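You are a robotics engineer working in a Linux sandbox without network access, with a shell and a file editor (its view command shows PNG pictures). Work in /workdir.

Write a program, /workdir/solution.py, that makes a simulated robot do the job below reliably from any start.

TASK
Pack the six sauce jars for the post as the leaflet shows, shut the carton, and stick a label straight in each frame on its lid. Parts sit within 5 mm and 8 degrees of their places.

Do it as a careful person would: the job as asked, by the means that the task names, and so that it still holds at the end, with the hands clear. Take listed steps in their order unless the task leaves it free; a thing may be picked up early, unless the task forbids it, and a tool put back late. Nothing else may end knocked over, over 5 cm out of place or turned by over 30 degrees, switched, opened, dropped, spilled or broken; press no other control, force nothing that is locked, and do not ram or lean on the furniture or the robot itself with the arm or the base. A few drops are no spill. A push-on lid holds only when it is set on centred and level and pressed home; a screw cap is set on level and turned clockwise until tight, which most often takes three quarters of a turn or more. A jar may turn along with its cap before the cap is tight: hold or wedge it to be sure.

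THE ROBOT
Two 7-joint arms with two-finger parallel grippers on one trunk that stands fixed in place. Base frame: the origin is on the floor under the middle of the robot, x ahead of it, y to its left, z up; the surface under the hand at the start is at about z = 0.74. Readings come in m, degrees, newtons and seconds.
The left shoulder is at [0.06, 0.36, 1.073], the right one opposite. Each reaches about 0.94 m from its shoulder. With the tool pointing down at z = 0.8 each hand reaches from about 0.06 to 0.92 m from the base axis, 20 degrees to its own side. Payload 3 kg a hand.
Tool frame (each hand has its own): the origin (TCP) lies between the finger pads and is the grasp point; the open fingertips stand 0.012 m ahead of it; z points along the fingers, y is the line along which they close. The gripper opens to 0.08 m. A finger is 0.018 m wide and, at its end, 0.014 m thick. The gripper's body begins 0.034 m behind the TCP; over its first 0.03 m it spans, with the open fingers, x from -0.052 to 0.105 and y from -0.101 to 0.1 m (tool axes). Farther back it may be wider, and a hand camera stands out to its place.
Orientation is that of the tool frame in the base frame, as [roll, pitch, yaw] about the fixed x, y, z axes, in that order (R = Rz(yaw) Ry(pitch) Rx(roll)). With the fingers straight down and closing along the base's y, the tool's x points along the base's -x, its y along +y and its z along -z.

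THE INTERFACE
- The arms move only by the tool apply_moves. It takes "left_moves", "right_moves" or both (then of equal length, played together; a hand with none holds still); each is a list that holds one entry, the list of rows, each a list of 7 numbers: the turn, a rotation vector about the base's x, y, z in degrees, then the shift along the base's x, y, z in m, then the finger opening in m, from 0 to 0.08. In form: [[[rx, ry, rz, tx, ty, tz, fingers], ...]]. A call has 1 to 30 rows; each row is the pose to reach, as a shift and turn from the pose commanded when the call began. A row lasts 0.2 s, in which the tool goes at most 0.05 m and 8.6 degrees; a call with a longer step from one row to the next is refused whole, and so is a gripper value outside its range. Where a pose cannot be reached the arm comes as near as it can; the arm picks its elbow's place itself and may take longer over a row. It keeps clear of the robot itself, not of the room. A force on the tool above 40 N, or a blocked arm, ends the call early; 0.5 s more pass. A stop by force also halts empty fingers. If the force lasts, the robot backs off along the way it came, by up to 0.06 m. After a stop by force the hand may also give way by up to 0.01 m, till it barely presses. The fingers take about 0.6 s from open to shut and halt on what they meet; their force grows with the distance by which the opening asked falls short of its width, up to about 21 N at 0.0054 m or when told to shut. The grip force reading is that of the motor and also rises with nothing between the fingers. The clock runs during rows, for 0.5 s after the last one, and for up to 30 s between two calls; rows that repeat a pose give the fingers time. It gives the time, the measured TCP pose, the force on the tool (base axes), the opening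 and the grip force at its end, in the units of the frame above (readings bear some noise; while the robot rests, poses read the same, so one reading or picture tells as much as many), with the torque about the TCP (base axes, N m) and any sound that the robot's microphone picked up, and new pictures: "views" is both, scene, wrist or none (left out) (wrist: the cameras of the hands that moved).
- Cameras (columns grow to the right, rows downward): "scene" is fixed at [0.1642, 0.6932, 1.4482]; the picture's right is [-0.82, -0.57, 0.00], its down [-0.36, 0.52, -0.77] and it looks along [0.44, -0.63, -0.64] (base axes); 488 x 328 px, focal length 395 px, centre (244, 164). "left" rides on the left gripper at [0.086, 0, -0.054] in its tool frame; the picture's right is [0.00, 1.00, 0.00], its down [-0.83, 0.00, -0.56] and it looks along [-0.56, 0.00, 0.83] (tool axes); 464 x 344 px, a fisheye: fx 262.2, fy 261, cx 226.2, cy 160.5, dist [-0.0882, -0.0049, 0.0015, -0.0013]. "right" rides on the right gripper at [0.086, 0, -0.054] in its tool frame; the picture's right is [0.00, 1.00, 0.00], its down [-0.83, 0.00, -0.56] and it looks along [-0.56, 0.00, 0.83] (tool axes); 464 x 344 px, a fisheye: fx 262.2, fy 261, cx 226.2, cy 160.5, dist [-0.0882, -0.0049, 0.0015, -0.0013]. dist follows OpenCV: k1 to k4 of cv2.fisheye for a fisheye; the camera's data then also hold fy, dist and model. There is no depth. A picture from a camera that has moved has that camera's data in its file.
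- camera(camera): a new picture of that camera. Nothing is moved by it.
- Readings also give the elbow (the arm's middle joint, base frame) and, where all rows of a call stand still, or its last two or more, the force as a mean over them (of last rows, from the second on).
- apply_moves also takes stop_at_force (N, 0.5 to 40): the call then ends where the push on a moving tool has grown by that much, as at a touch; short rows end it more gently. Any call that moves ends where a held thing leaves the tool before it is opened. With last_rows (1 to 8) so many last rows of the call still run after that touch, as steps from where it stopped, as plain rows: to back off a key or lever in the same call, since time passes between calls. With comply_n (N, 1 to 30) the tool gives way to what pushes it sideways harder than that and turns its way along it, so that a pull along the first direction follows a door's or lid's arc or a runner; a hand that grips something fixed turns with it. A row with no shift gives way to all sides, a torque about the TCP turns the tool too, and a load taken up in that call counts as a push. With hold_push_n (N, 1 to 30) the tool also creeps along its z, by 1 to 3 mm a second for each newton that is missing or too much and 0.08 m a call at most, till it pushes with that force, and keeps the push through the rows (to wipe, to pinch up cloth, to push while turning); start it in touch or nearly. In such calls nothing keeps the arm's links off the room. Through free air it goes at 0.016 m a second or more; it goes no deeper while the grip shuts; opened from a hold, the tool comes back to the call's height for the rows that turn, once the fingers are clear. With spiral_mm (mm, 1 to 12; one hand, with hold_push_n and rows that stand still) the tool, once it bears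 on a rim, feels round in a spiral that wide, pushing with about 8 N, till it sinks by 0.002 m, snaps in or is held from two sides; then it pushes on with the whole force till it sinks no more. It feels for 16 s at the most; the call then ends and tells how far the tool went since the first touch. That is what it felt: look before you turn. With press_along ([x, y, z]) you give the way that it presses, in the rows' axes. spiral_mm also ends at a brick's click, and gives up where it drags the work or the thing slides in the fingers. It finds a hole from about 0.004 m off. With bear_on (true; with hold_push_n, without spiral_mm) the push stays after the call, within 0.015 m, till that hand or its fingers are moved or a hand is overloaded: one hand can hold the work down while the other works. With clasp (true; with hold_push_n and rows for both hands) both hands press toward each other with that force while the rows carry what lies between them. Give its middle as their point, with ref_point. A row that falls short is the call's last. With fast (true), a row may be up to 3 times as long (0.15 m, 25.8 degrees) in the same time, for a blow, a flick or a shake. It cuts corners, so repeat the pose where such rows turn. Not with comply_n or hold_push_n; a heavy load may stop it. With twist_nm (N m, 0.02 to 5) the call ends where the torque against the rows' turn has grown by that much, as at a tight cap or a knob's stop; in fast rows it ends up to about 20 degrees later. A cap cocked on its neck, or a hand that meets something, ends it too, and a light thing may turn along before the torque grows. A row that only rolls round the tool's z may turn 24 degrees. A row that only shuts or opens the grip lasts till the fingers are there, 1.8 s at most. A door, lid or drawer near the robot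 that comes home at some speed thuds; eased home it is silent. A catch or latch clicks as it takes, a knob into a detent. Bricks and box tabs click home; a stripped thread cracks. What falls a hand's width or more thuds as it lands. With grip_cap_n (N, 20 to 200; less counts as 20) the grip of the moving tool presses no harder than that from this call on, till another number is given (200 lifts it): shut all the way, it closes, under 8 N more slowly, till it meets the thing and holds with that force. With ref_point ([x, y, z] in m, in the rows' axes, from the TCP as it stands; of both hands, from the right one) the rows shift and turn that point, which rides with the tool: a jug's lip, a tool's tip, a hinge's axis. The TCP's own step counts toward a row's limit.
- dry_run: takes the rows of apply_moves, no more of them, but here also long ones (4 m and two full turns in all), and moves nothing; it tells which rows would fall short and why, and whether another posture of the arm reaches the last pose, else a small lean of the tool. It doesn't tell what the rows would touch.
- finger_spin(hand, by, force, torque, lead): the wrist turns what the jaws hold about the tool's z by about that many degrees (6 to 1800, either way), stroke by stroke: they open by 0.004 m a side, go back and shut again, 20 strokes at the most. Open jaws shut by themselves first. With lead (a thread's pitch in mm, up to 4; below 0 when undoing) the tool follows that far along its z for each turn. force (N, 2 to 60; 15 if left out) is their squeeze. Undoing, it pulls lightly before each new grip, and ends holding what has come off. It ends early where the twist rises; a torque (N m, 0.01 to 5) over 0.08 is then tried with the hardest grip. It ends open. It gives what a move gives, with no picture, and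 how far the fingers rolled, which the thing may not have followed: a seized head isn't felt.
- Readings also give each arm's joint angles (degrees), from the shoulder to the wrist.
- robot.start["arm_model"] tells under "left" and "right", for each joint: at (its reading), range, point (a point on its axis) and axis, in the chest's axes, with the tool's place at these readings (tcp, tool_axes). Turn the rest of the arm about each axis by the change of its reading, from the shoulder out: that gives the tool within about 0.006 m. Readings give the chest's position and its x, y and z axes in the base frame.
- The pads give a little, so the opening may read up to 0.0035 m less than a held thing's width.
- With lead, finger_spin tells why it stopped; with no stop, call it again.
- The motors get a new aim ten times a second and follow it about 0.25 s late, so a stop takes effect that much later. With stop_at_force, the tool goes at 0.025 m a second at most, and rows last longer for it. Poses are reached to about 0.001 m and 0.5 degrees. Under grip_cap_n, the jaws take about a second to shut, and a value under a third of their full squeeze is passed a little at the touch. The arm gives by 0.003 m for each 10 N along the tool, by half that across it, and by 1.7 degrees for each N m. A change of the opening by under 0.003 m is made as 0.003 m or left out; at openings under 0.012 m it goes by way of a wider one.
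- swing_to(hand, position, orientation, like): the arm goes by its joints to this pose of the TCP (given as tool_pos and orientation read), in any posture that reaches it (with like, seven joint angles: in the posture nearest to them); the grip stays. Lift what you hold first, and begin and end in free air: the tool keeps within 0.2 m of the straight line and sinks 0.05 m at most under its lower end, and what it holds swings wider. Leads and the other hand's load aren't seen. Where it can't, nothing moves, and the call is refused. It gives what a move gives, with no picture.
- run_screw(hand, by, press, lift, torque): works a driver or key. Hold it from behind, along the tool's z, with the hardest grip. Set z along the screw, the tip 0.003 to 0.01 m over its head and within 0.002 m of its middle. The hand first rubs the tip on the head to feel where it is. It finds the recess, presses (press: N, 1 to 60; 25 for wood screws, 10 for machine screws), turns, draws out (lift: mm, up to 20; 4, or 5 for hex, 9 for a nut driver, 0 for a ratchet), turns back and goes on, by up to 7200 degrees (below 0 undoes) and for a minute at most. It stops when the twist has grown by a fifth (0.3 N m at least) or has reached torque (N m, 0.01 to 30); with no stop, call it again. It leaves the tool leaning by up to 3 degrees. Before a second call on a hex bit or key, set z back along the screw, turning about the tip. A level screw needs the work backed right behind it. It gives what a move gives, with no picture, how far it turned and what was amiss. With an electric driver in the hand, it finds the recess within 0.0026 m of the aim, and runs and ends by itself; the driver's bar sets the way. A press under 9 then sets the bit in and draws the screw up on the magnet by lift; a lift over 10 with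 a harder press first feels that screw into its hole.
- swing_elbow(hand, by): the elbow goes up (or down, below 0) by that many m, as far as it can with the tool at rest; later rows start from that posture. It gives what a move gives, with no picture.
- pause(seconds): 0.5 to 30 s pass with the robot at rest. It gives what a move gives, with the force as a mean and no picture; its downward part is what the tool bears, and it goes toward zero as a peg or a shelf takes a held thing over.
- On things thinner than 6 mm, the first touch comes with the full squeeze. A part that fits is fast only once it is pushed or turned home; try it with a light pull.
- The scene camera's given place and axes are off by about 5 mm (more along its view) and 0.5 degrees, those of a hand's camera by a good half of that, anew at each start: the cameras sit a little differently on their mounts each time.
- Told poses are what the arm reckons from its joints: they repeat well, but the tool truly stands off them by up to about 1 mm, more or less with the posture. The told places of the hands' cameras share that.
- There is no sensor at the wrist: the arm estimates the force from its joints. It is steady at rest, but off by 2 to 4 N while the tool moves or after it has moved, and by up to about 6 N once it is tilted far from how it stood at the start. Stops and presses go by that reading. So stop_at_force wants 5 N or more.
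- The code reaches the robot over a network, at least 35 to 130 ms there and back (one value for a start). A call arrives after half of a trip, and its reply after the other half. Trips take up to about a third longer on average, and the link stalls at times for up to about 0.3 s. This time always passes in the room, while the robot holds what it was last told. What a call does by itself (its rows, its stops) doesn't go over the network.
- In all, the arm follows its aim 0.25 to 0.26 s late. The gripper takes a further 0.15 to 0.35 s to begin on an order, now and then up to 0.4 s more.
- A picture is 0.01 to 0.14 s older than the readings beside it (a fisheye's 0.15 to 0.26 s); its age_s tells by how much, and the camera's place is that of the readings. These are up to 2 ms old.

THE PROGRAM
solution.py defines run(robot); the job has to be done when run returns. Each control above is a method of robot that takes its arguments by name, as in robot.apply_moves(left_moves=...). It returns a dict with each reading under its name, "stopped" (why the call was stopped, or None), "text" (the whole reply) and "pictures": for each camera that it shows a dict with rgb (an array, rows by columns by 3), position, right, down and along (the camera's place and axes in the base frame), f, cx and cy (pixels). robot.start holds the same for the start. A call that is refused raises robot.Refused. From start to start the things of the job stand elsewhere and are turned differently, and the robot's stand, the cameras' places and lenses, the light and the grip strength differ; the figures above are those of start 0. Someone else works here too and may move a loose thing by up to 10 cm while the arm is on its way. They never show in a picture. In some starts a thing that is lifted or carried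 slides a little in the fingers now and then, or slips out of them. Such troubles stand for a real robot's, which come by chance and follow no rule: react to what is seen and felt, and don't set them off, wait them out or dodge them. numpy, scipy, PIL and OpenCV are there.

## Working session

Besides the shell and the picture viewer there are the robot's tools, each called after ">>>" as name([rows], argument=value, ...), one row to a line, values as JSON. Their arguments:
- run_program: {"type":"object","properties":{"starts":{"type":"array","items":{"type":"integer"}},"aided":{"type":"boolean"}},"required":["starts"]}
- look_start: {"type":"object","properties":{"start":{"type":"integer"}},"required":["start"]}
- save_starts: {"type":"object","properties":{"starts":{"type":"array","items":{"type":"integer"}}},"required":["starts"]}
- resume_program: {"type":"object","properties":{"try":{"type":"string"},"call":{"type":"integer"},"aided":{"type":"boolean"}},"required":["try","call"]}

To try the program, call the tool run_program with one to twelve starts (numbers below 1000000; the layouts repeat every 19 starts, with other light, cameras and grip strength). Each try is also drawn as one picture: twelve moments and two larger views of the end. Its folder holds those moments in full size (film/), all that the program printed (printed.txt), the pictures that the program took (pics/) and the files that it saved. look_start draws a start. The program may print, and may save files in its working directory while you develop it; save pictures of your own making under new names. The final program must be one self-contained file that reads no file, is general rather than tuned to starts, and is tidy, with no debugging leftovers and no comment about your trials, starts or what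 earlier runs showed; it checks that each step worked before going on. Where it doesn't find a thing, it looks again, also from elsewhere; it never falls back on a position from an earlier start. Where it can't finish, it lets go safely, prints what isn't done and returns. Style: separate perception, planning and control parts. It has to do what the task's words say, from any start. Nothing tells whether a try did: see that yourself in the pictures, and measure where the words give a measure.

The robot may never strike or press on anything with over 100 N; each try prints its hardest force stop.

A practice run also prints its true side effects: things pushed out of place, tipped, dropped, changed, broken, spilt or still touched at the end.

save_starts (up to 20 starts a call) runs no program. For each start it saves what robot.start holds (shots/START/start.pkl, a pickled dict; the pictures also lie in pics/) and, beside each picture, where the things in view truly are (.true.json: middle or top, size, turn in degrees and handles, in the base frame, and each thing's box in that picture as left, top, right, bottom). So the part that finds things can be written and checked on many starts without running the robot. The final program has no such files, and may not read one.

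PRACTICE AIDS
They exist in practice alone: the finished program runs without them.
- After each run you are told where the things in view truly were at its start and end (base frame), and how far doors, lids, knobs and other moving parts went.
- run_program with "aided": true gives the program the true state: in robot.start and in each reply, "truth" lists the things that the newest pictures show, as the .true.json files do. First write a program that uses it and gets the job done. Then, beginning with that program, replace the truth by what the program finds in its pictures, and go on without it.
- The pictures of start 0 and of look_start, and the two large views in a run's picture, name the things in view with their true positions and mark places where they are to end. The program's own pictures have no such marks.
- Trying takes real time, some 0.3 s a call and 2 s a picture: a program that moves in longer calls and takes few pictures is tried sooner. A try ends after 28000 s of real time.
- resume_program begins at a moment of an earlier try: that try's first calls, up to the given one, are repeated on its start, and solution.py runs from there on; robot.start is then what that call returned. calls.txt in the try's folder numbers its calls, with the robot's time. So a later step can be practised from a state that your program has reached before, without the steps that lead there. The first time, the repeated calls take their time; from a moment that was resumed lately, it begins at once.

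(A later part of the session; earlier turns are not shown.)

```bash
cd /workdir; cat dev/p2_things.py dev/p2b_bench.py
```

```text
# ---------------------------------------------------------------------------
# Perception 2: the things of this job (x runs along a thing, y away from its front)
# ---------------------------------------------------------------------------

BENCH = 0.74
BENCH_AREA = (0.14, -0.56), (1.06, 0.62)


def carton_shape():
    shape = Shape("carton", 180)
    shape.rectangle(96, 65, 46, "light|brown", (22, 16))
    shape.rectangle(93, 62, 46, "light|brown", (22, 16), sense=-1)
    shape.rectangle(100, 69, 24, "brown", (12, 8))
    shape.rectangle(100, 69, 0, "brown", (12, 8))
    for side in (-1, 1):
        shape.box((-96, 96), (side * 62, side * 65), (0, 46))
        shape.box((side * 93, side * 96), (-65, 65), (0, 46))
        shape.box((-100, 100), (side * 65, side * 69), (0, 24))
        shape.box((side * 96, side * 100), (-69, 69), (0, 24))
    shape.patch("brown", 0.5, 42, border(94, 63))
    shape.patch("brown", 0.5, 12, border(96, 65))
    shape.patch("brown", -0.5, 46, border(107, 76))
    shape.patch("brown", -0.3, 0, border(109, 78))
    return shape


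def pad_shape():
    shape = Shape("foam pad", 180, soft_width=33.3)
    shape.rectangle(86, 60, 10, "light", (20, 14))
    for y in (-31, 31):
        shape.circle(14, 10, "light", 14, sense=-1, y=y)
    shape.box((-86, 86), (-60, 60), (0, 10))
    shape.patch("white", 0.6, 10, border(79, 53))
    shape.patch("white", -0.6, 10, border(93, 67))
    shape.patch("white", 0.3, 10, round_about(21) + (0, 31), round_about(21) - (0, 31))
    shape.patch("white", -0.3, 8, round_about(6) + (0, 31), round_about(6) - (0, 31))
    return shape


def divider_shape(name, half):
    shape = Shape(name, 180)
    for side in (-1, 1):
        shape.line((-half, side * 1.5, 34), (half, side * 1.5, 34), -side * Y, "light|brown", int(half / 3.5))
        shape.line((-half, side * 1.5, 0), (half, side * 1.5, 0), Z, "brown", int(half / 7))
        for face in (-1.5, 1.5):
            shape.line((side * half, face, 0), (side * half, face, 34), unit(-side * X - face / 1.5 * Y), "brown", 10)
        for z, inward in ((0, Z), (34, -Z)):
            shape.line((side * half, -1.5, z), (side * half, 1.5, z), unit(inward - side * X), "brown", 3)
    shape.box((-half, half), (-1.5, 1.5), (0, 34))
    return shape


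def rack_shape():
    """The block in whose slots the dividers stand; it is known by them."""
    shape = Shape("rack", 360)
    for divider, offset in RACK_SLOTS:
        shape.include(divider, offset)
    shape.box((-35, 35), (-60, 60), (0, 17))
    shape.patch("brown", 0.3, 15, area((-28, 28), (-54, 54)))
    shape.patch("brown", 0.4, 26, area((-60, -40), (-42, 0), 42), area((40, 60), (-42, 0), 42))
    shape.patch("brown", 0.4, 26, area((-88, -44), (42, 42)), area((44, 88), (42, 42)))
    shape.patch("brown", -0.6, 26, area((-92, -70), (-42, 0), 21), area((70, 92), (-42, 0), 21),
                area((-104, -100), (36, 48)), area((100, 104), (36, 48)))
    shape.patch("brown", -0.5, 15, area((-80, 80), (72, 72)), area((-60, 60), (-72, -72)))
    return shape


def sleeve_shape():
    shape = Shape("net sleeve", 0, soft_width=53)
    shape.circle(25, 46.3, "pink|mauve", 28, rod=1.8)
    shape.circle(25, 46.3, "pink|mauve", 28, rod=-1.8)
    shape.circle(26.8, 1.5, "pink|mauve", 20)
    shape.drum(24.5, 0, 43)
    shape.top(round_about(26.5, 30), 48)
    shape.patch("pink", 1.0, 46, round_about(25, 40))
    shape.patch("pink", -0.5, 46, round_about(34, 40))
    shape.patch("pink", -0.3, 46, round_about(15))
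    return shape


def jar_shape():
    shape = Shape("sauce jar", 0)
    shape.circle(21.2, 69.5, "gold", 32)
    shape.circle(21.5, 59, "gold", 24, inward=Z)
    shape.circle(22, 2.5, "red", 20, inward=Z)
    for side in (-1, 1):
        shape.line((0, 0, 58), (0, 0, 70), X, "gold", 2, rod=side * 21.3)
        shape.line((0, 0, 40), (0, 0, 58), X, "red", 3, rod=side * 22)
    shape.drum(20.8, 1, 69)
    shape.top(np.vstack([round_about(22), round_about(12, 12)]), 70)
    shape.patch("gold", 1.0, 68, round_about(16), round_about(8, 12))
    shape.patch("gold", -0.7, 70, round_about(31))
    return shape


def lid_shape():
    shape = Shape("lid", 180)
    shape.rectangle(100, 69, 67, "light|brown", (22, 16))
    shape.rectangle(100, 69, 0, "brown", (14, 10))
    for side in (-1, 1):
        shape.rectangle(32, 48.75, 67, "line", (6, 9), x=side * 55)
        shape.line((0, -36, 96.5), (0, 36, 96.5), X, "red", 8, rod=side * 5)
    shape.box((-100, 100), (-69, 69), (0, 67))
    shape.box((-4, 4), (-47, 47), (92.5, 100.5))
    shape.patch("brown", 0.6, 66, border(93, 62))
    shape.patch("brown", -0.6, 67, border(108, 77))
    shape.patch("red", 0.6, 96, area((0, 0), (-36, 36)))
    return shape


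def label_shape(name, hue):
    shape = Shape(name, 180)
    shape.rectangle(25, 40, 0, "light" if hue == "white" else "red", (10, 16))
    shape.box((-25, 25), (-40, 40), (-0.2, 0))
    shape.patch(hue, 1.0, 0, border(20, 35))
    shape.patch(hue, -0.8, 0, border(31, 46))
    return shape


def feeder_shape():
    """The dark block on which the labels wait; the origin is midway between them."""
    shape = Shape("label feeder", 360)
    for label, offset in FEEDER_SPOTS:
        shape.include(label, offset)
    shape.box((-76, 76), (-13, 50), (0, 85))
    shape.patch("red", 0.7, 86, border(20, 35) + (40, 0))
    shape.patch("red", -0.5, 86, border(31, 46) + (40, 0))
    shape.patch("white", 0.4, 86, border(20, 35) - (40, 0))
    shape.patch("white", -0.6, 85, area((-9, 9), (-8, 40)), area((-66, 66), (45, 45)))
    return shape


def leaflet_shape():
    """A sheet leaning back from its lower edge, known by the two lowest drawings."""
    shape = Shape("leaflet", 360)
    back, rise = np.cos(np.radians(60)), np.sin(np.radians(60))
    for up, left, right in ((38, -140, -70), (60, -140, -125), (22, 56, 144), (78, 56, 144)):
        shape.patch("brown", 0.25, up * rise, area((left, right), (up * back,) * 2))
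    shape.patch("red", 0.25, 50 * rise, area((118, 134), (50 * back,) * 2))
    shape.patch("brown", -0.6, 50 * rise, *(area(xs, (50 * back,) * 2) for xs in ((-195, -160), (-45, 40), (160, 195))))
    sheet = area((-212, 212), (0, 310), 8)
    shape.top(sheet * (1, back), sheet[:, 1] * rise + 4)
    return shape


LONG, SHORT = divider_shape("long divider", 92), divider_shape("short divider", 61)
FRAGILE, ADDRESS = label_shape("fragile label", "red"), label_shape("address label", "white")
RACK_SLOTS = (LONG, (0, 42, 7)), (SHORT, (0, 0, 7)), (SHORT, (0, -42, 7))
FEEDER_SPOTS = (FRAGILE, (40, 0, 86)), (ADDRESS, (-40, 0, 86))
CARTON, PAD, SLEEVE, JAR, LID = carton_shape(), pad_shape(), sleeve_shape(), jar_shape(), lid_shape()
RACK, FEEDER, LEAFLET = rack_shape(), feeder_shape(), leaflet_shape()


# ---------------------------------------------------------------------------
# Perception 3: what stands where
# ---------------------------------------------------------------------------

class Setback(Exception):
    """A step went wrong in a way that another try may mend."""


class Unfinished(Exception):
    """The job cannot be finished."""


SURE = 0.55         # share of a thing's marks that must lie on edges for it to count as seen
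FEW_MARKS = 12
WIDE_FIT = (12, 8, 5, 3, 2, 1.5, 1.5)
PINCHED = spread(3, 0.4, 3, 0.3, 3, 0.4)


def is_seen(thing):
    return thing.support >= SURE and thing.marks_seen >= FEW_MARKS


def facing_away(pose):
    """Of a pose and its half turn, the one whose y axis points away from the robot or to its right."""
    return pose if abs(wrap(yaw_of(pose) + 110)) < 90 else pose @ turn(Z, 180)


def hand_as_thing(tool, opening):
    """A hand that blocks the other camera's sight."""
    shape = Shape("hand", 360)
    shape.boxes = hand_blocks(opening) + [(np.array([80, 0, -70]) * MM, np.array([30, 20, 32]) * MM)]
    return Thing(shape, tool)


class Bench:
    """The things in their last seen poses. A packed thing keeps its pose in the carton's frame."""

    CENSUS = (LID, 1), (CARTON, 1), (PAD, 1), (RACK, 1), (FEEDER, 1), (LEAFLET, 1), (SLEEVE, 6), (JAR, 6)

    def __init__(self):
        self.things, self.packed = [], {}

    def one(self, shape):
        return next(thing for thing in self.things if thing.shape is shape)

    def loose(self, shape):
        return [thing for thing in self.things if thing.shape is shape and thing not in self.packed]

    def besides(self, *excluded):
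        return [thing for thing in self.things if thing not in excluded]

    def mark_packed(self, thing):
        self.packed[thing] = inverse(self.one(CARTON).pose) @ thing.pose

    def follow_carton(self):
        for thing, offset in self.packed.items():
            thing.pose = self.one(CARTON).pose @ offset

    def taken(self, place, seeker=None):
        """Whether a place lies within a box or a round thing that is already known."""
        for thing in self.besides(seeker, *self.packed):
            local = np.abs(apply(inverse(thing.pose), place)[:2])
            if thing.shape in (LID, CARTON) and (local < np.array([110, 80]) * MM).all():
                return True
            if thing.shape in (SLEEVE, JAR) and np.linalg.norm(local) < 30 * MM:
                return True
        return False

    def _best_matches(self, survey, shape, z, count, seeker=None):
        """Things of a shape where its hues fit best, ranked by hues and edges together."""
        found = [(score, pose) for score, pose in survey.candidates(shape, z, count + 30)
                 if not self.taken(pose[:3, 3], seeker)][:count + 2]
        ranked = []
        for score, pose in found:
            halves = [Thing(shape, pose @ turn(Z, half)) for half in ((0, 180) if shape is RACK else (0,))]
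            for thing in halves:
                fit([thing], survey.views, others=self.besides(seeker))
            best = max(halves, key=lambda thing: thing.support)
            ranked.append((score + 0.5 * best.support, best))
        return [thing for _, thing in sorted(ranked, key=lambda pair: -pair[0])[:count]]

    def take_stock(self, views):
        """Find everything in pictures of the whole bench; returns the things that remain doubtful."""
        self.things = []
        survey = Survey(views, *BENCH_AREA)
        for shape, count in self.CENSUS:
            if shape is LEAFLET:
                self.things.append(Thing(shape, survey.candidates(shape, BENCH, 1, np.arange(-150.0, -29, 3))[0][1]))
            else:
                self.things += self._best_matches(survey, shape, BENCH, count)
            if shape is PAD:
                fit(self.things, views, mounts=list({view.mount: None for view in views}))
                survey = Survey(views, *BENCH_AREA)
        for thing in self.things:
            if thing.shape in (LID, CARTON):
                thing.pose = facing_away(thing.pose)
        return [thing for thing in self.things if thing.shape is not LEAFLET and not is_seen(thing)]

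    def add_contents(self):
        """The dividers stand in the rack, and the labels lie on the feeder."""
        for holder, slots in ((RACK, RACK_SLOTS), (FEEDER, FEEDER_SPOTS)):
            self.things += [Thing(shape, self.one(holder).pose @ shift(*np.array(offset) * MM))
                            for shape, offset in slots]

    def confirm(self, thing, views, freedom=ON_BENCH):
        """Refine a thing's pose; if the pictures do not bear it out, leave it as it was."""
        before = thing.pose
        for reaches in (WIDE_FIT[2:], WIDE_FIT):
            fit([thing], views, freedom, self.things, reaches)
            if is_seen(thing):
                self.follow_carton()
                return True
            thing.pose = before
        return False

    def search(self, thing, views, radius):
        """Look for a thing within a radius of its last place; its front stays on the same side."""
        if not thing.shape.patches:
            return False
        middle = thing.place[:2]
        survey = Survey(views, np.maximum(middle - radius, BENCH_AREA[0]), np.minimum(middle + radius, BENCH_AREA[1]))
        for match in self._best_matches(survey, thing.shape, thing.place[2], 1, thing):
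            if is_seen(match):
                turned = wrap(yaw_of(match.pose) - yaw_of(thing.pose), thing.shape.period or 1e-6)
                thing.pose = upright(*match.place, yaw_of(thing.pose) + turned)
                self.follow_carton()
                return True
        return False

    def fit_pair(self, thing, base, views, guesses, freedom):
        """Fit a thing together with what it goes into. Of the guesses at its pose, the first is favoured."""
        before, best = (thing.pose, base.pose), None
        for guess in guesses:
            thing.pose, base.pose = guess, before[1]
            fit([thing, base], views, [freedom, spread(3, 3, 0, 0, 0, 2)], self.things, WIDE_FIT[2:])
            score = thing.marks_seen * (thing.support - 0.3) + (0 if best else 5)
            if best is None or score > best[0]:
                best = score, [(body.pose, body.support, body.marks_seen) for body in (thing, base)]
            if thing.support > 0.8 and guess is guesses[0]:
                break
        for body, old, result in zip((thing, base), before, best[1]):
            body.pose, body.support, body.marks_seen = result
            if not is_seen(body):
                body.pose = old
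        self.follow_carton()
        return is_seen(thing) and is_seen(base)

    def fit_held(self, thing, base, views, pinched):
        """A held thing can only slide and swing between the finger pads, from the pose in which it was pinched."""
        x, _, z, _, pitch, _ = twist_of(inverse(pinched) @ thing.pose)
        last, pivot = pinched @ shift(x, 0, z) @ turn(Y, np.degrees(pitch)), shift(z=thing.shape.tops[:, 2].max())
        guesses = [last @ shift(along * MM, 0, -down * MM) @ pivot @ turn(Y, swing) @ inverse(pivot)
                   for down, along, swing in itertools.product((0, 6), (0, -5, 5), (0, -5, 5, -11, 11))]
        return self.fit_pair(thing, base, views, guesses, PINCHED)

    def fit_seated(self, thing, base, views):
        """A thing that was let go at its seat may stand higher there, or be caught by one end."""
        half = thing.shape.tops[:, 0].max()
        guesses = [thing.pose @ shift(z=(left + right) / 2 * MM) @ turn(Y, np.degrees((left - right) * MM / 2 / half))
                   for left, right in ((0, 0), (7, 7), (14, 14), (0, 9), (9, 0), (0, 20), (20, 0), (0, 32), (32, 0))]
        return self.fit_pair(thing, base, views, guesses, spread(2, 2, 1.5, 1.5, 1.5, 1.5))

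    def review(self, views, place):
        """Refine the loose things round a place; returns those that are gone from the pictures."""
        missing = []
        for thing in self.besides(*self.packed):
            if thing.shape in (CARTON, LID, PAD, SLEEVE, JAR) and 0 < np.linalg.norm(thing.place - place) < 0.2:
                if not self.confirm(thing, views) and thing.marks_seen > 40 and thing.support < 0.3:
                    missing.append(thing)
        return missing
```

```bash
cd /workdir; cat dev/p3_plan.py dev/p4_control.py
```

```text
# ---------------------------------------------------------------------------
# Planning 1: reach, clearance and routes
# ---------------------------------------------------------------------------

SIDES = "left", "right"
SHOULDERS = {"left": np.array([0.06, 0.36, 1.073]), "right": np.array([0.06, -0.36, 1.073])}
ROLL_MIDDLE = {"left": -45.0, "right": 45.0}        # of the last joint, from the arm's bearing
CAMERA_PLACE, CAMERA_AXIS = np.array([0.086, 0, -0.054]), np.array([-0.563, 0, 0.826])
WIDE_OPEN, HANDS_APART = 0.08, 0.225
HAND_EXTRAS = np.array([(87, 0, 20, 20, -38), (50, 0, 20, 12, -55),         # camera and its stalk
                        (-41, 0, 11, 22, -38), (-13, 0, 65, 78, -108)]) * MM    # plug and wrist


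def tool_pose(place, yaw=0.0, lean=(0, 0, 0)):
    """Fingers down and turned by yaw, then leant by a rotation vector."""
    return shift(*place) @ turn(lean, 1.0) @ turn(Z, yaw) @ DOWN


def bearing(side, place):
    way = place - SHOULDERS[side]
    return np.degrees(np.arctan2(way[1], way[0]))


def split_pose(side, pose):
    """Place, yaw and lean of a tool pose; the yaw lies within the range of the last joint."""
    axis = np.cross(-Z, pose[:3, 2])
    lean = unit(axis) * np.degrees(np.arctan2(np.linalg.norm(axis), -pose[2, 2]))
    middle = bearing(side, pose[:3, 3] - 0.2 * pose[:3, 2]) + ROLL_MIDDLE[side]
    return np.r_[pose[:3, 3], middle + wrap(yaw_of(turn(lean, -1.0) @ pose @ DOWN) - middle), lean]


def steps_between(side, start, goal, stride, spin):
    """Even steps to the goal, none longer than stride (m) and spin (degrees)."""
    first = split_pose(side, start)
    change = split_pose(side, goal) - first
    count = max(np.linalg.norm(change[:3]) / stride, (abs(change[3]) + np.linalg.norm(change[4:])) / spin, 1)
    shares = np.linspace(0, 1, 1 + int(np.ceil(count)))[1:]
    return [tool_pose(part[:3], part[3], part[4:]) for part in first + shares[:, None] * change]


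def roll_of(side, pose):
    """How far the last joint is turned from the middle of its range."""
    return split_pose(side, pose)[3] - bearing(side, pose[:3, 3] - 0.2 * pose[:3, 2]) - ROLL_MIDDLE[side]


def reach_margin(side, pose):
    """How far a pose lies within the arm's reach, in m; a degree of roll counts as 2 mm."""
    axis = pose[:3, 2]
    flange = pose[:3, 3] - 0.207 * axis - SHOULDERS[side]
    wrist = flange - 0.088 * unit(flange - (flange @ axis) * axis)
    return min(0.712 - np.linalg.norm(wrist), np.linalg.norm(wrist[:2]) - 0.195,
               (148 - abs(roll_of(side, pose))) * 2 * MM)


def hand_columns(opening, load=None):
    """The hand and its load as columns that reach back along the tool: middle x y, half x y, front z."""
    columns = [(*middle[:2], *half[:2], middle[2] + half[2]) for middle, half in hand_blocks(opening)]
    columns += list(HAND_EXTRAS)
    if load is not None:
        shape, grip = load
        points = apply(grip, np.vstack([shape.tops, shape.tops * (1, 1, 0)]))
        low, high = points.min(axis=0), points.max(axis=0)
        columns.append((*(low + high)[:2] / 2, *(high - low)[:2] / 2, high[2]))
    return np.array(columns)


class Obstacles:
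    """Points on the tops of things."""

    def __init__(self, things):
        clouds = [apply(thing.pose, thing.shape.tops) for thing in things]
        self.count, self.points = len(clouds), np.vstack([np.zeros((0, 3)), *clouds])
        self.owners = np.repeat(np.arange(self.count), [len(cloud) for cloud in clouds]).astype(int)

    def gaps(self, pose, columns):
        """The gap between the hand and each thing, 0.1 m at most."""
        near = (np.abs(self.points[:, :2] - pose[:2, 3]) < 0.22).all(axis=1)
        local = apply(inverse(pose), self.points[near])[:, None]
        sideways = (np.abs(local[..., :2] - columns[:, :2]) - columns[:, 2:4]).max(axis=-1)
        gaps = np.full(self.count + 1, 0.1)
        np.minimum.at(gaps, self.owners[near], np.maximum(sideways, local[..., 2] - columns[:, 4]).min(axis=1))
        return gaps


def strain(side, poses, columns, obstacles):
    """How awkward it is to hold the hand in these poses; endless if it cannot be done."""
    margin = min(reach_margin(side, pose) for pose in poses)
    if margin < 0:
        return np.inf
    gaps = np.min([obstacles.gaps(pose, columns) for pose in poses], axis=0)
    if gaps.min() < 1.5 * MM:
        return np.inf
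    roll = roll_of(side, poses[0]) + ROLL_MIDDLE[side]
    return 2 * np.exp(-gaps / (4 * MM)).sum() + np.exp(-margin / (15 * MM)) + 0.08 * (roll / 90) ** 2


def plan_route(side, start, goal, columns, obstacles):
    """Waypoints that rise, cross and sink, as low and direct as clearance and reach allow."""
    best, best_cost, best_gap = None, np.inf, 0.0
    detours = itertools.product(np.arange(0, 0.2, 0.015), (0, 0.06, 0.12, 0.18, -0.08))
    for rise, pull in sorted(detours, key=lambda detour: 2 * detour[0] + abs(detour[1])):
        if 2 * rise + abs(pull) >= best_cost:
            break
        height = max(start[2, 3], goal[2, 3]) + rise
        first, last = (raised(pose, height - pose[2, 3]) for pose in (start, goal))
        corners = [first, last]
        if pull:
            far = max(first[0, 3], last[0, 3]) - pull
            corners[1:1] = [shift(x=-pull if pull < 0 else min(far - pose[0, 3], 0)) @ pose for pose in corners]
        path = [first] + [pose for a, b in zip(corners, corners[1:]) for pose in steps_between(side, a, b, 0.02, 10)]
        gap = min(obstacles.gaps(pose, columns).min() for pose in path)
        margin = min(reach_margin(side, pose) for pose in path)
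        cost = 2 * rise + abs(pull) + 40 * max(14 * MM - gap, 0) + 20 * max(-margin, 0)
        if cost < best_cost:
            best, best_cost, best_gap = corners + [goal], cost, gap
    if best_gap < 1 * MM:
        raise Setback("there is no clear way for the hand")
    return best


def camera_aimed(target, distance, heading, lean):
    """The tool pose whose camera faces the heading and looks straight at the target."""
    pose = turn(Z, heading) @ turn(Y, -lean) @ DOWN
    return shift(*(target - apply(pose, CAMERA_PLACE + distance * CAMERA_AXIS))) @ pose


def plan_viewpoint(side, target, distance, swing, obstacles):
    """A pose from which to look at a place, swung round it from the arm's own side; or None."""
    options = []
    for lean, more in itertools.product((0, -12, 12, -24, 24), (1.0, 1.25, 1.5)):
        pose = camera_aimed(target, distance * more, bearing(side, target) + swing, lean)
        if pose[2, 3] > BENCH + 0.12:
            cost = strain(side, [pose], hand_columns(WIDE_OPEN), obstacles)
            options.append((cost + 0.1 * (lean / 12) ** 2 + more, pose))
    cost, pose = min(options, key=lambda option: option[0])
    return pose if np.isfinite(cost) else None


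def plan_watch(side, hand, load, base, things):
    """Where the idle hand's camera sees most of a held thing and of a corner of its base; or None."""
    obstacles, options = Obstacles(things), []
    marks = [apply(thing.pose, thing.shape.points) for thing in (load, base)]
    target = (marks[0].mean(axis=0) + marks[1].mean(axis=0)) / 2
    for heading, lean, distance in itertools.product((30, 40, 50, 60, 70), (21, 29, 37), (0.33, 0.38, 0.43)):
        heading *= 1 if side == "right" else -1
        pose = camera_aimed(target, distance, heading, lean)
        if flat_distance(pose, hand.pose) < HANDS_APART:
            continue
        eye, cost = apply(pose, CAMERA_PLACE), strain(side, [pose], hand_columns(WIDE_OPEN), obstacles)
        blockers = [hand] + [thing for thing in things if thing not in (load, base) and thing.place[2] < BENCH + MM]
        for points, weight in zip(marks, (2, 1)):
            cost += weight * np.any([thing.hides(eye, points, 0) for thing in blockers], axis=0).mean()
        options.append((cost + 2 * distance + 0.4 * np.cos(np.radians(2 * (heading - yaw_of(base.pose)))) ** 2, pose))
    cost, pose = min(options, key=lambda option: option[0], default=(np.inf, None))
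    return pose if np.isfinite(cost) else None


def rest_pose(side):
    return tool_pose((0.42, 0.50 if side == "left" else -0.46, 1.04))


def sweep_poses(side):
    """Poses from which the two hand cameras together see the whole bench."""
    stops = {"left": ((0.43, 0.25, 10), (0.58, 0.10, 5), (0.72, 0.34, 0)),
             "right": ((0.41, -0.18, 10), (0.72, -0.20, 0), (0.56, -0.30, 5))}
    return [tool_pose((x, y, 1.045), 0, lean * Y) for x, y, lean in stops[side]]


# ---------------------------------------------------------------------------
# Planning 2: how each part is taken, and where it goes
# ---------------------------------------------------------------------------

@dataclass
class Handling:
    """How a kind of part is handled; lengths are in m."""

    grasps: list            # tool poses in the part's frame, each with a price
    turns: tuple            # turns about its upright axis that make no difference
    approach: float         # finger openings: coming in, holding, letting go
    squeeze: float
    release: float
    width: tuple            # the range of the opening's reading while it is held
    mouth: float            # height above its seat at which it starts to enter
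    push: float             # force (N) that ends the way in
    play: float             # how well it has to be aimed
    watched: bool           # whether the other hand's camera helps to aim it


def grasp(height, along=0.0, yaw=0.0, tilt=0.0):
    return shift(along * MM, 0, height * MM) @ turn(Z, yaw) @ turn(Y, tilt) @ DOWN


def round_grasps(height):
    return [(grasp(height + abs(tilt) / 15, tilt=tilt), abs(tilt) / 40) for tilt in (0, -8, 8, -16, 16, -24, 24, -32, 32)]


def divider_grasps(offsets):
    return [(grasp(height, sense * along), (height - 30) / 8 + along / 150)
            for along in offsets for sense in (-1, 1) for height in (30, 33, 36)]


ANY_TURN, HALF_TURN = tuple(range(0, 360, 15)), (0, 180)
HANDLING = {
    PAD: Handling([(grasp(14), 0), (grasp(15), 0.15), (grasp(16), 0.6)], HALF_TURN, 0.048, 0.024, 0.046,
                  (0.015, 0.040), 0.042, 7, 0.0012, True),
    LONG: Handling(divider_grasps((0, 14, 28, 50, 68)), HALF_TURN, 0.018, 0.0, 0.018,
                   (0.0012, 0.005), 0.032, 8, 0.0015, True),
    SHORT: Handling(divider_grasps((17, 28, 40)), HALF_TURN, 0.018, 0.0, 0.018,
                    (0.0012, 0.005), 0.034, 8, 0.0015, True),
    SLEEVE: Handling(round_grasps(50), ANY_TURN, 0.068, 0.048, 0.060,
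                     (0.038, 0.056), 0.034, 7, 0.0025, False),
    JAR: Handling(round_grasps(65), ANY_TURN, 0.060, 0.030, 0.054,
                  (0.038, 0.047), 0.048, 7, 0.0015, False),
    LID: Handling([(grasp(96, yaw=yaw), 0) for yaw in (90, -90)], (0,), 0.040, 0.0, 0.040,
                  (0.007, 0.014), 0.022, 15, 0.0010, True),
}
PAD_SEAT, LONG_SEAT, LID_SEAT = shift(z=4 * MM), shift(z=14 * MM), shift(z=24 * MM)
SHORT_SEATS = [upright(side * 31.5 * MM, 0, 14 * MM, side * 90) for side in (-1, 1)]
CELL_SEATS = [shift(x * MM, y * MM, 14 * MM) for x in (-63, 0, 63) for y in (31.5, -31.5)]
LABEL_FRAMES = (ADDRESS, shift(-55 * MM, 0, 67.2 * MM)), (FRAGILE, shift(55 * MM, 0, 67.2 * MM))


@dataclass
class Transfer:
    """An arm, a grasp, and the part's turn when it is taken."""

    side: str
    grasp: np.ndarray
    turn: float
    cost: float


def best_turn(side, pose, tool_in_part, turns, opening, obstacles):
    """The least strain of a grasp on a part at a pose, and the part's turn that gives it."""
    columns = hand_columns(opening)
    tools = [pose @ turn(Z, angle) @ tool_in_part for angle in turns]
    return min((strain(side, [tool, raised(tool, 0.03), raised(tool, 0.09)], columns, obstacles), angle)
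               for tool, angle in zip(tools, turns))


def plan_transfer(thing, goal, others, busy_side):
    """The easiest way for one hand, best the busy one, to take a thing and set it at the goal; or None."""
    way, obstacles, best = HANDLING[thing.shape], Obstacles(others), None
    for (tool_in_part, price), side in itertools.product(way.grasps, SIDES):
        price += 0.2 * (side != busy_side) + 0.4 * ((thing.place[1] > goal[1, 3] - 0.08) != (side == "left"))
        if best and price >= best.cost:
            continue
        taking, angle = best_turn(side, thing.pose, tool_in_part, way.turns, way.approach, obstacles)
        if price + taking >= (best.cost if best else np.inf):
            continue
        cost = price + taking + best_turn(side, goal, tool_in_part, way.turns, way.release, obstacles)[0]
        if cost < (best.cost if best else np.inf):
            best = Transfer(side, tool_in_part, angle, cost)
    return best


def way_in(shape):
    """A part's poses, from its seat, on the way in.

    A divider has little play between the walls. It dips one end in, brings that against
    the wall, which nudges the carton into line, and only then lowers the other end.
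    """
    if shape not in (LONG, SHORT):
        return [shift(z=-1.5 * MM)]
    dip = turn(Y, np.degrees(4.5 * MM / shape.tops[:, 0].max()))
    return [shift(x * MM, 0, z * MM) @ slant for x, z, slant in (
        (-2.5, 39, dip), (-2.5, 31.5, dip), (3, 31.5, dip), (3, 26, np.eye(4)), (2, 22, np.eye(4)), (2, -1.5, np.eye(4)))]


def misfit(shape, pose, wanted):
    """The largest sideways and upward miss of a part's underside, and its lean from the wanted pose."""
    offset = inverse(wanted) @ pose
    if shape.period == 0:
        points = np.zeros((1, 3))
    else:
        points = shape.tops * (1, 1, 0)
    miss = apply(offset, points) - points
    return np.linalg.norm(miss[:, :2], axis=1).max(), miss[:, 2].max(), lean_of(offset)


# ---------------------------------------------------------------------------
# Planning 3: peeling a label off by its free end, and laying it down
# ---------------------------------------------------------------------------

class LabelMoves:
    """Tool poses in a label's frame (mm). The fingers slope down towards it and close on its faces.

    The label bends at two creases; its first third, the tab, juts out from the feeder.
    A skew swings the hand sideways in the label's plane, away from what stands near.
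    """

    HALF, THIRD, BITE = 40.0, 26.7, 4.0     # the tab's end lies BITE behind the TCP
    JAW, LAYING_SLOPE = 44.0, 65.0

    def __init__(self, side, slope, skew):
        self.side, self.slope, self.skew = side, slope, skew
        corner = 9 * abs(np.sin(np.radians(skew))) + 12 * (np.cos(np.radians(skew)) - 1)
        self.flip = turn(Z, 0 if side == "left" else 180) @ shift(z=-corner * MM) @ turn(Y, skew)
        self.along = np.array([np.cos(np.radians(slope)), -np.sin(np.radians(slope))])
        self.across = np.array([-self.along[1], self.along[0]])

    def for_laying(self):
        return LabelMoves(self.side, self.LAYING_SLOPE, self.skew)

    def tool(self, point, slope=None):
        slope = self.slope if slope is None else slope
        return shift(0, point[0] * MM, point[1] * MM) @ turn(X, 90 - slope) @ DOWN @ self.flip

    @property
    def grip(self):
        """The pose of a straight, held label in the tool frame."""
        return inverse(self.tool((self.BITE - self.HALF, 0), 0))

    def under_tab(self, bend, jaw, back=0.0, up=0.0):
        """The lower finger under the end of the tab, which is bent up by so many degrees."""
        end = np.array([-np.cos(np.radians(bend)), np.sin(np.radians(bend))]) * self.THIRD
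        end += (self.THIRD - self.HALF - back, up)
        return self.tool(end + self.BITE * self.along + jaw / 2 * self.across)

    def peeled(self, angle, up=0.0):
        """Holding the tab while the rest rises at an angle from the label's far end."""
        crease = np.array([-np.cos(np.radians(angle)), np.sin(np.radians(angle))]) * 2 * self.THIRD
        return self.tool(crease + (self.HALF, up) - (self.THIRD - self.BITE) * self.along)

    def letting_go(self, back, up):
        """The shift that frees the tab from the lower finger."""
        return shift(0, *(7 * self.across + (-back, 2 + up)) * MM)

    def dab(self, third, height):
        return LabelMoves(self.side, 90, 0).tool((third * self.THIRD, 12 + height))


def plan_label(label, frame, others):
    """The moves with the least strain that bring a label from the feeder into its frame; or None."""
    obstacles, options = Obstacles(others), []
    for side, slope, skew in itertools.product(SIDES, (60, 55, 65, 50, 45, 40), (0, -8, 8, -16, 16, -24, 24)):
        taking = LabelMoves(side, slope, skew)
        laying = taking.for_laying()
        cost = strain(side, [label.pose @ taking.under_tab(0, taking.JAW, back) for back in (14, 0)],
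                      hand_columns(taking.JAW * MM), obstacles)
        cost += strain(side, [label.pose @ taking.peeled(slope, up) for up in (0, 40)], hand_columns(0), obstacles)
        cost += strain(side, [frame @ laying.peeled(angle) for angle in (8, laying.slope)], hand_columns(0), obstacles)
        options.append((cost + abs(slope - 60) / 15 + abs(skew) / 40, taking))
    cost, taking = min(options, key=lambda option: option[0])
    return taking if np.isfinite(cost) else None


# ---------------------------------------------------------------------------
# Control: one arm with its fingers and its camera
# ---------------------------------------------------------------------------

CRUISE, CARRY, SLOW, CREEP = (0.04, 8), (0.025, 6), (0.005, 2), (0.002, 1)     # m and degrees a row


class Arm:
    ROWS = 30

    def __init__(self, robot, side):
        self.robot, self.side, self.mount = robot, side, Correction(MOUNT_SPREAD)
        self._read(robot.start)
        self.aim, self.asked = self.pose, self.opening      # what was last commanded
        self.load = self.grip = None                        # the held thing and its pose in the tool frame
        self.width = self.source = self.pinch = None        # how wide it reads, where and how it was taken

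    def _read(self, reply):
        self.pose = shift(*reply[self.side + "_tool_pos"])
        self.pose[:3, :3] = Rotation.from_euler("xyz", reply[self.side + "_orientation"], degrees=True).as_matrix()
        self.opening, self.squeeze = reply[self.side + "_opening"], reply[self.side + "_gripper_force"]
        self.stopped = reply["stopped"] or ""

    def _play(self, poses, openings, **options):
        """One call. Rows count from the commanded pose, which is tracked here."""
        rows = [[*Rotation.from_matrix(pose[:3, :3] @ self.aim[:3, :3].T).as_rotvec(degrees=True),
                 *(pose[:3, 3] - self.aim[:3, 3]), opening] for pose, opening in zip(poses, openings)]
        reply = self.robot.apply_moves(**{self.side + "_moves": [np.array(rows).tolist()]}, **options)
        self._read(reply)
        self.asked = openings[-1]
        fell_short = "out of reach" in reply["text"]
        lag = twist_of(inverse(poses[-1]) @ self.pose)
        self.aim = self.pose if self.stopped or fell_short else nudged(poses[-1], 0.3 * lag)
        if self.load is not None:
            self.load.pose, self.load.look = self.pose @ self.grip, self.load.shape.squeezed(self.opening)
        if fell_short and np.linalg.norm(lag[:3]) > 3 * MM:
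            raise Setback("a pose was out of reach")

    def move(self, *goals, pace=CRUISE, opening=None, guard=None):
        """Go through the goals. With a guard (N), stop at a touch and return False."""
        opening = self.asked if opening is None else opening
        path, last = [], self.aim
        for goal in goals:
            if np.abs(goal - last).max() > 1e-4:
                path += steps_between(self.side, last, goal, *pace) + [goal] * (pace in (CRUISE, CARRY))
            last = goal
        path += [last] * (1 if pace in (CRUISE, CARRY) else 2)
        while path:
            part = path[:self.ROWS]
            self._play(part, [opening] * len(part), **({"stop_at_force": guard} if guard else {}))
            done = len(part)
            if self.load is not None and not self.holds():
                raise Setback(f"the {self.load.shape.name} slipped out of the fingers")
            if "left the tool" in self.stopped:         # also said when a soft thing merely settles
                done = 1 + int(np.argmin([np.abs(pose - self.pose).max() for pose in part]))
                path[done:done + 1] = steps_between(self.side, self.aim, path[min(done, len(path) - 1)], *pace)
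            elif self.stopped and guard:
                return False
            elif self.stopped:
                raise Setback("the hand met something on its way")
            path = path[done:]
        return True

    def move_fingers(self, poses, opening):
        """Open or shut while passing through poses that lie close together."""
        for _ in range(2):
            self._play(poses, [opening] * len(poses))
            if not self.stopped:
                return
            poses = [poses[-1]] * 2

    def set_fingers(self, opening):
        self.move_fingers([self.aim] * 2, opening)

    def take(self, thing, grip, width):
        """Note what the shut fingers should now hold; returns whether they do."""
        self.width = width
        if self.holds():
            self.load, self.grip, self.pinch, self.source = thing, grip, grip, thing.pose
        return self.load is not None

    def holds(self):
        return self.width[0] <= self.opening <= self.width[1] and self.squeeze > 0.5

    def unload(self):
        self.load.look, self.load = self.load.shape, None

    def let_go(self, opening):
        self.unload()
        self.set_fingers(opening)

    def columns(self, opening=None):
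        load = None if self.load is None else (self.load.shape, self.grip)
        return hand_columns(max(self.opening, opening or 0.0), load)

    def look(self):
        picture = self.robot.camera(camera=self.side)["pictures"][self.side]
        return View(picture, self.pose, self.opening, self.mount)

    def watch(self, worker):
        """A picture of what the other arm is doing."""
        view = self.look()
        view.stance.freedom, view.in_the_way = OTHER_ARM_SPREAD, [hand_as_thing(worker.pose, worker.opening)]
        return view
```

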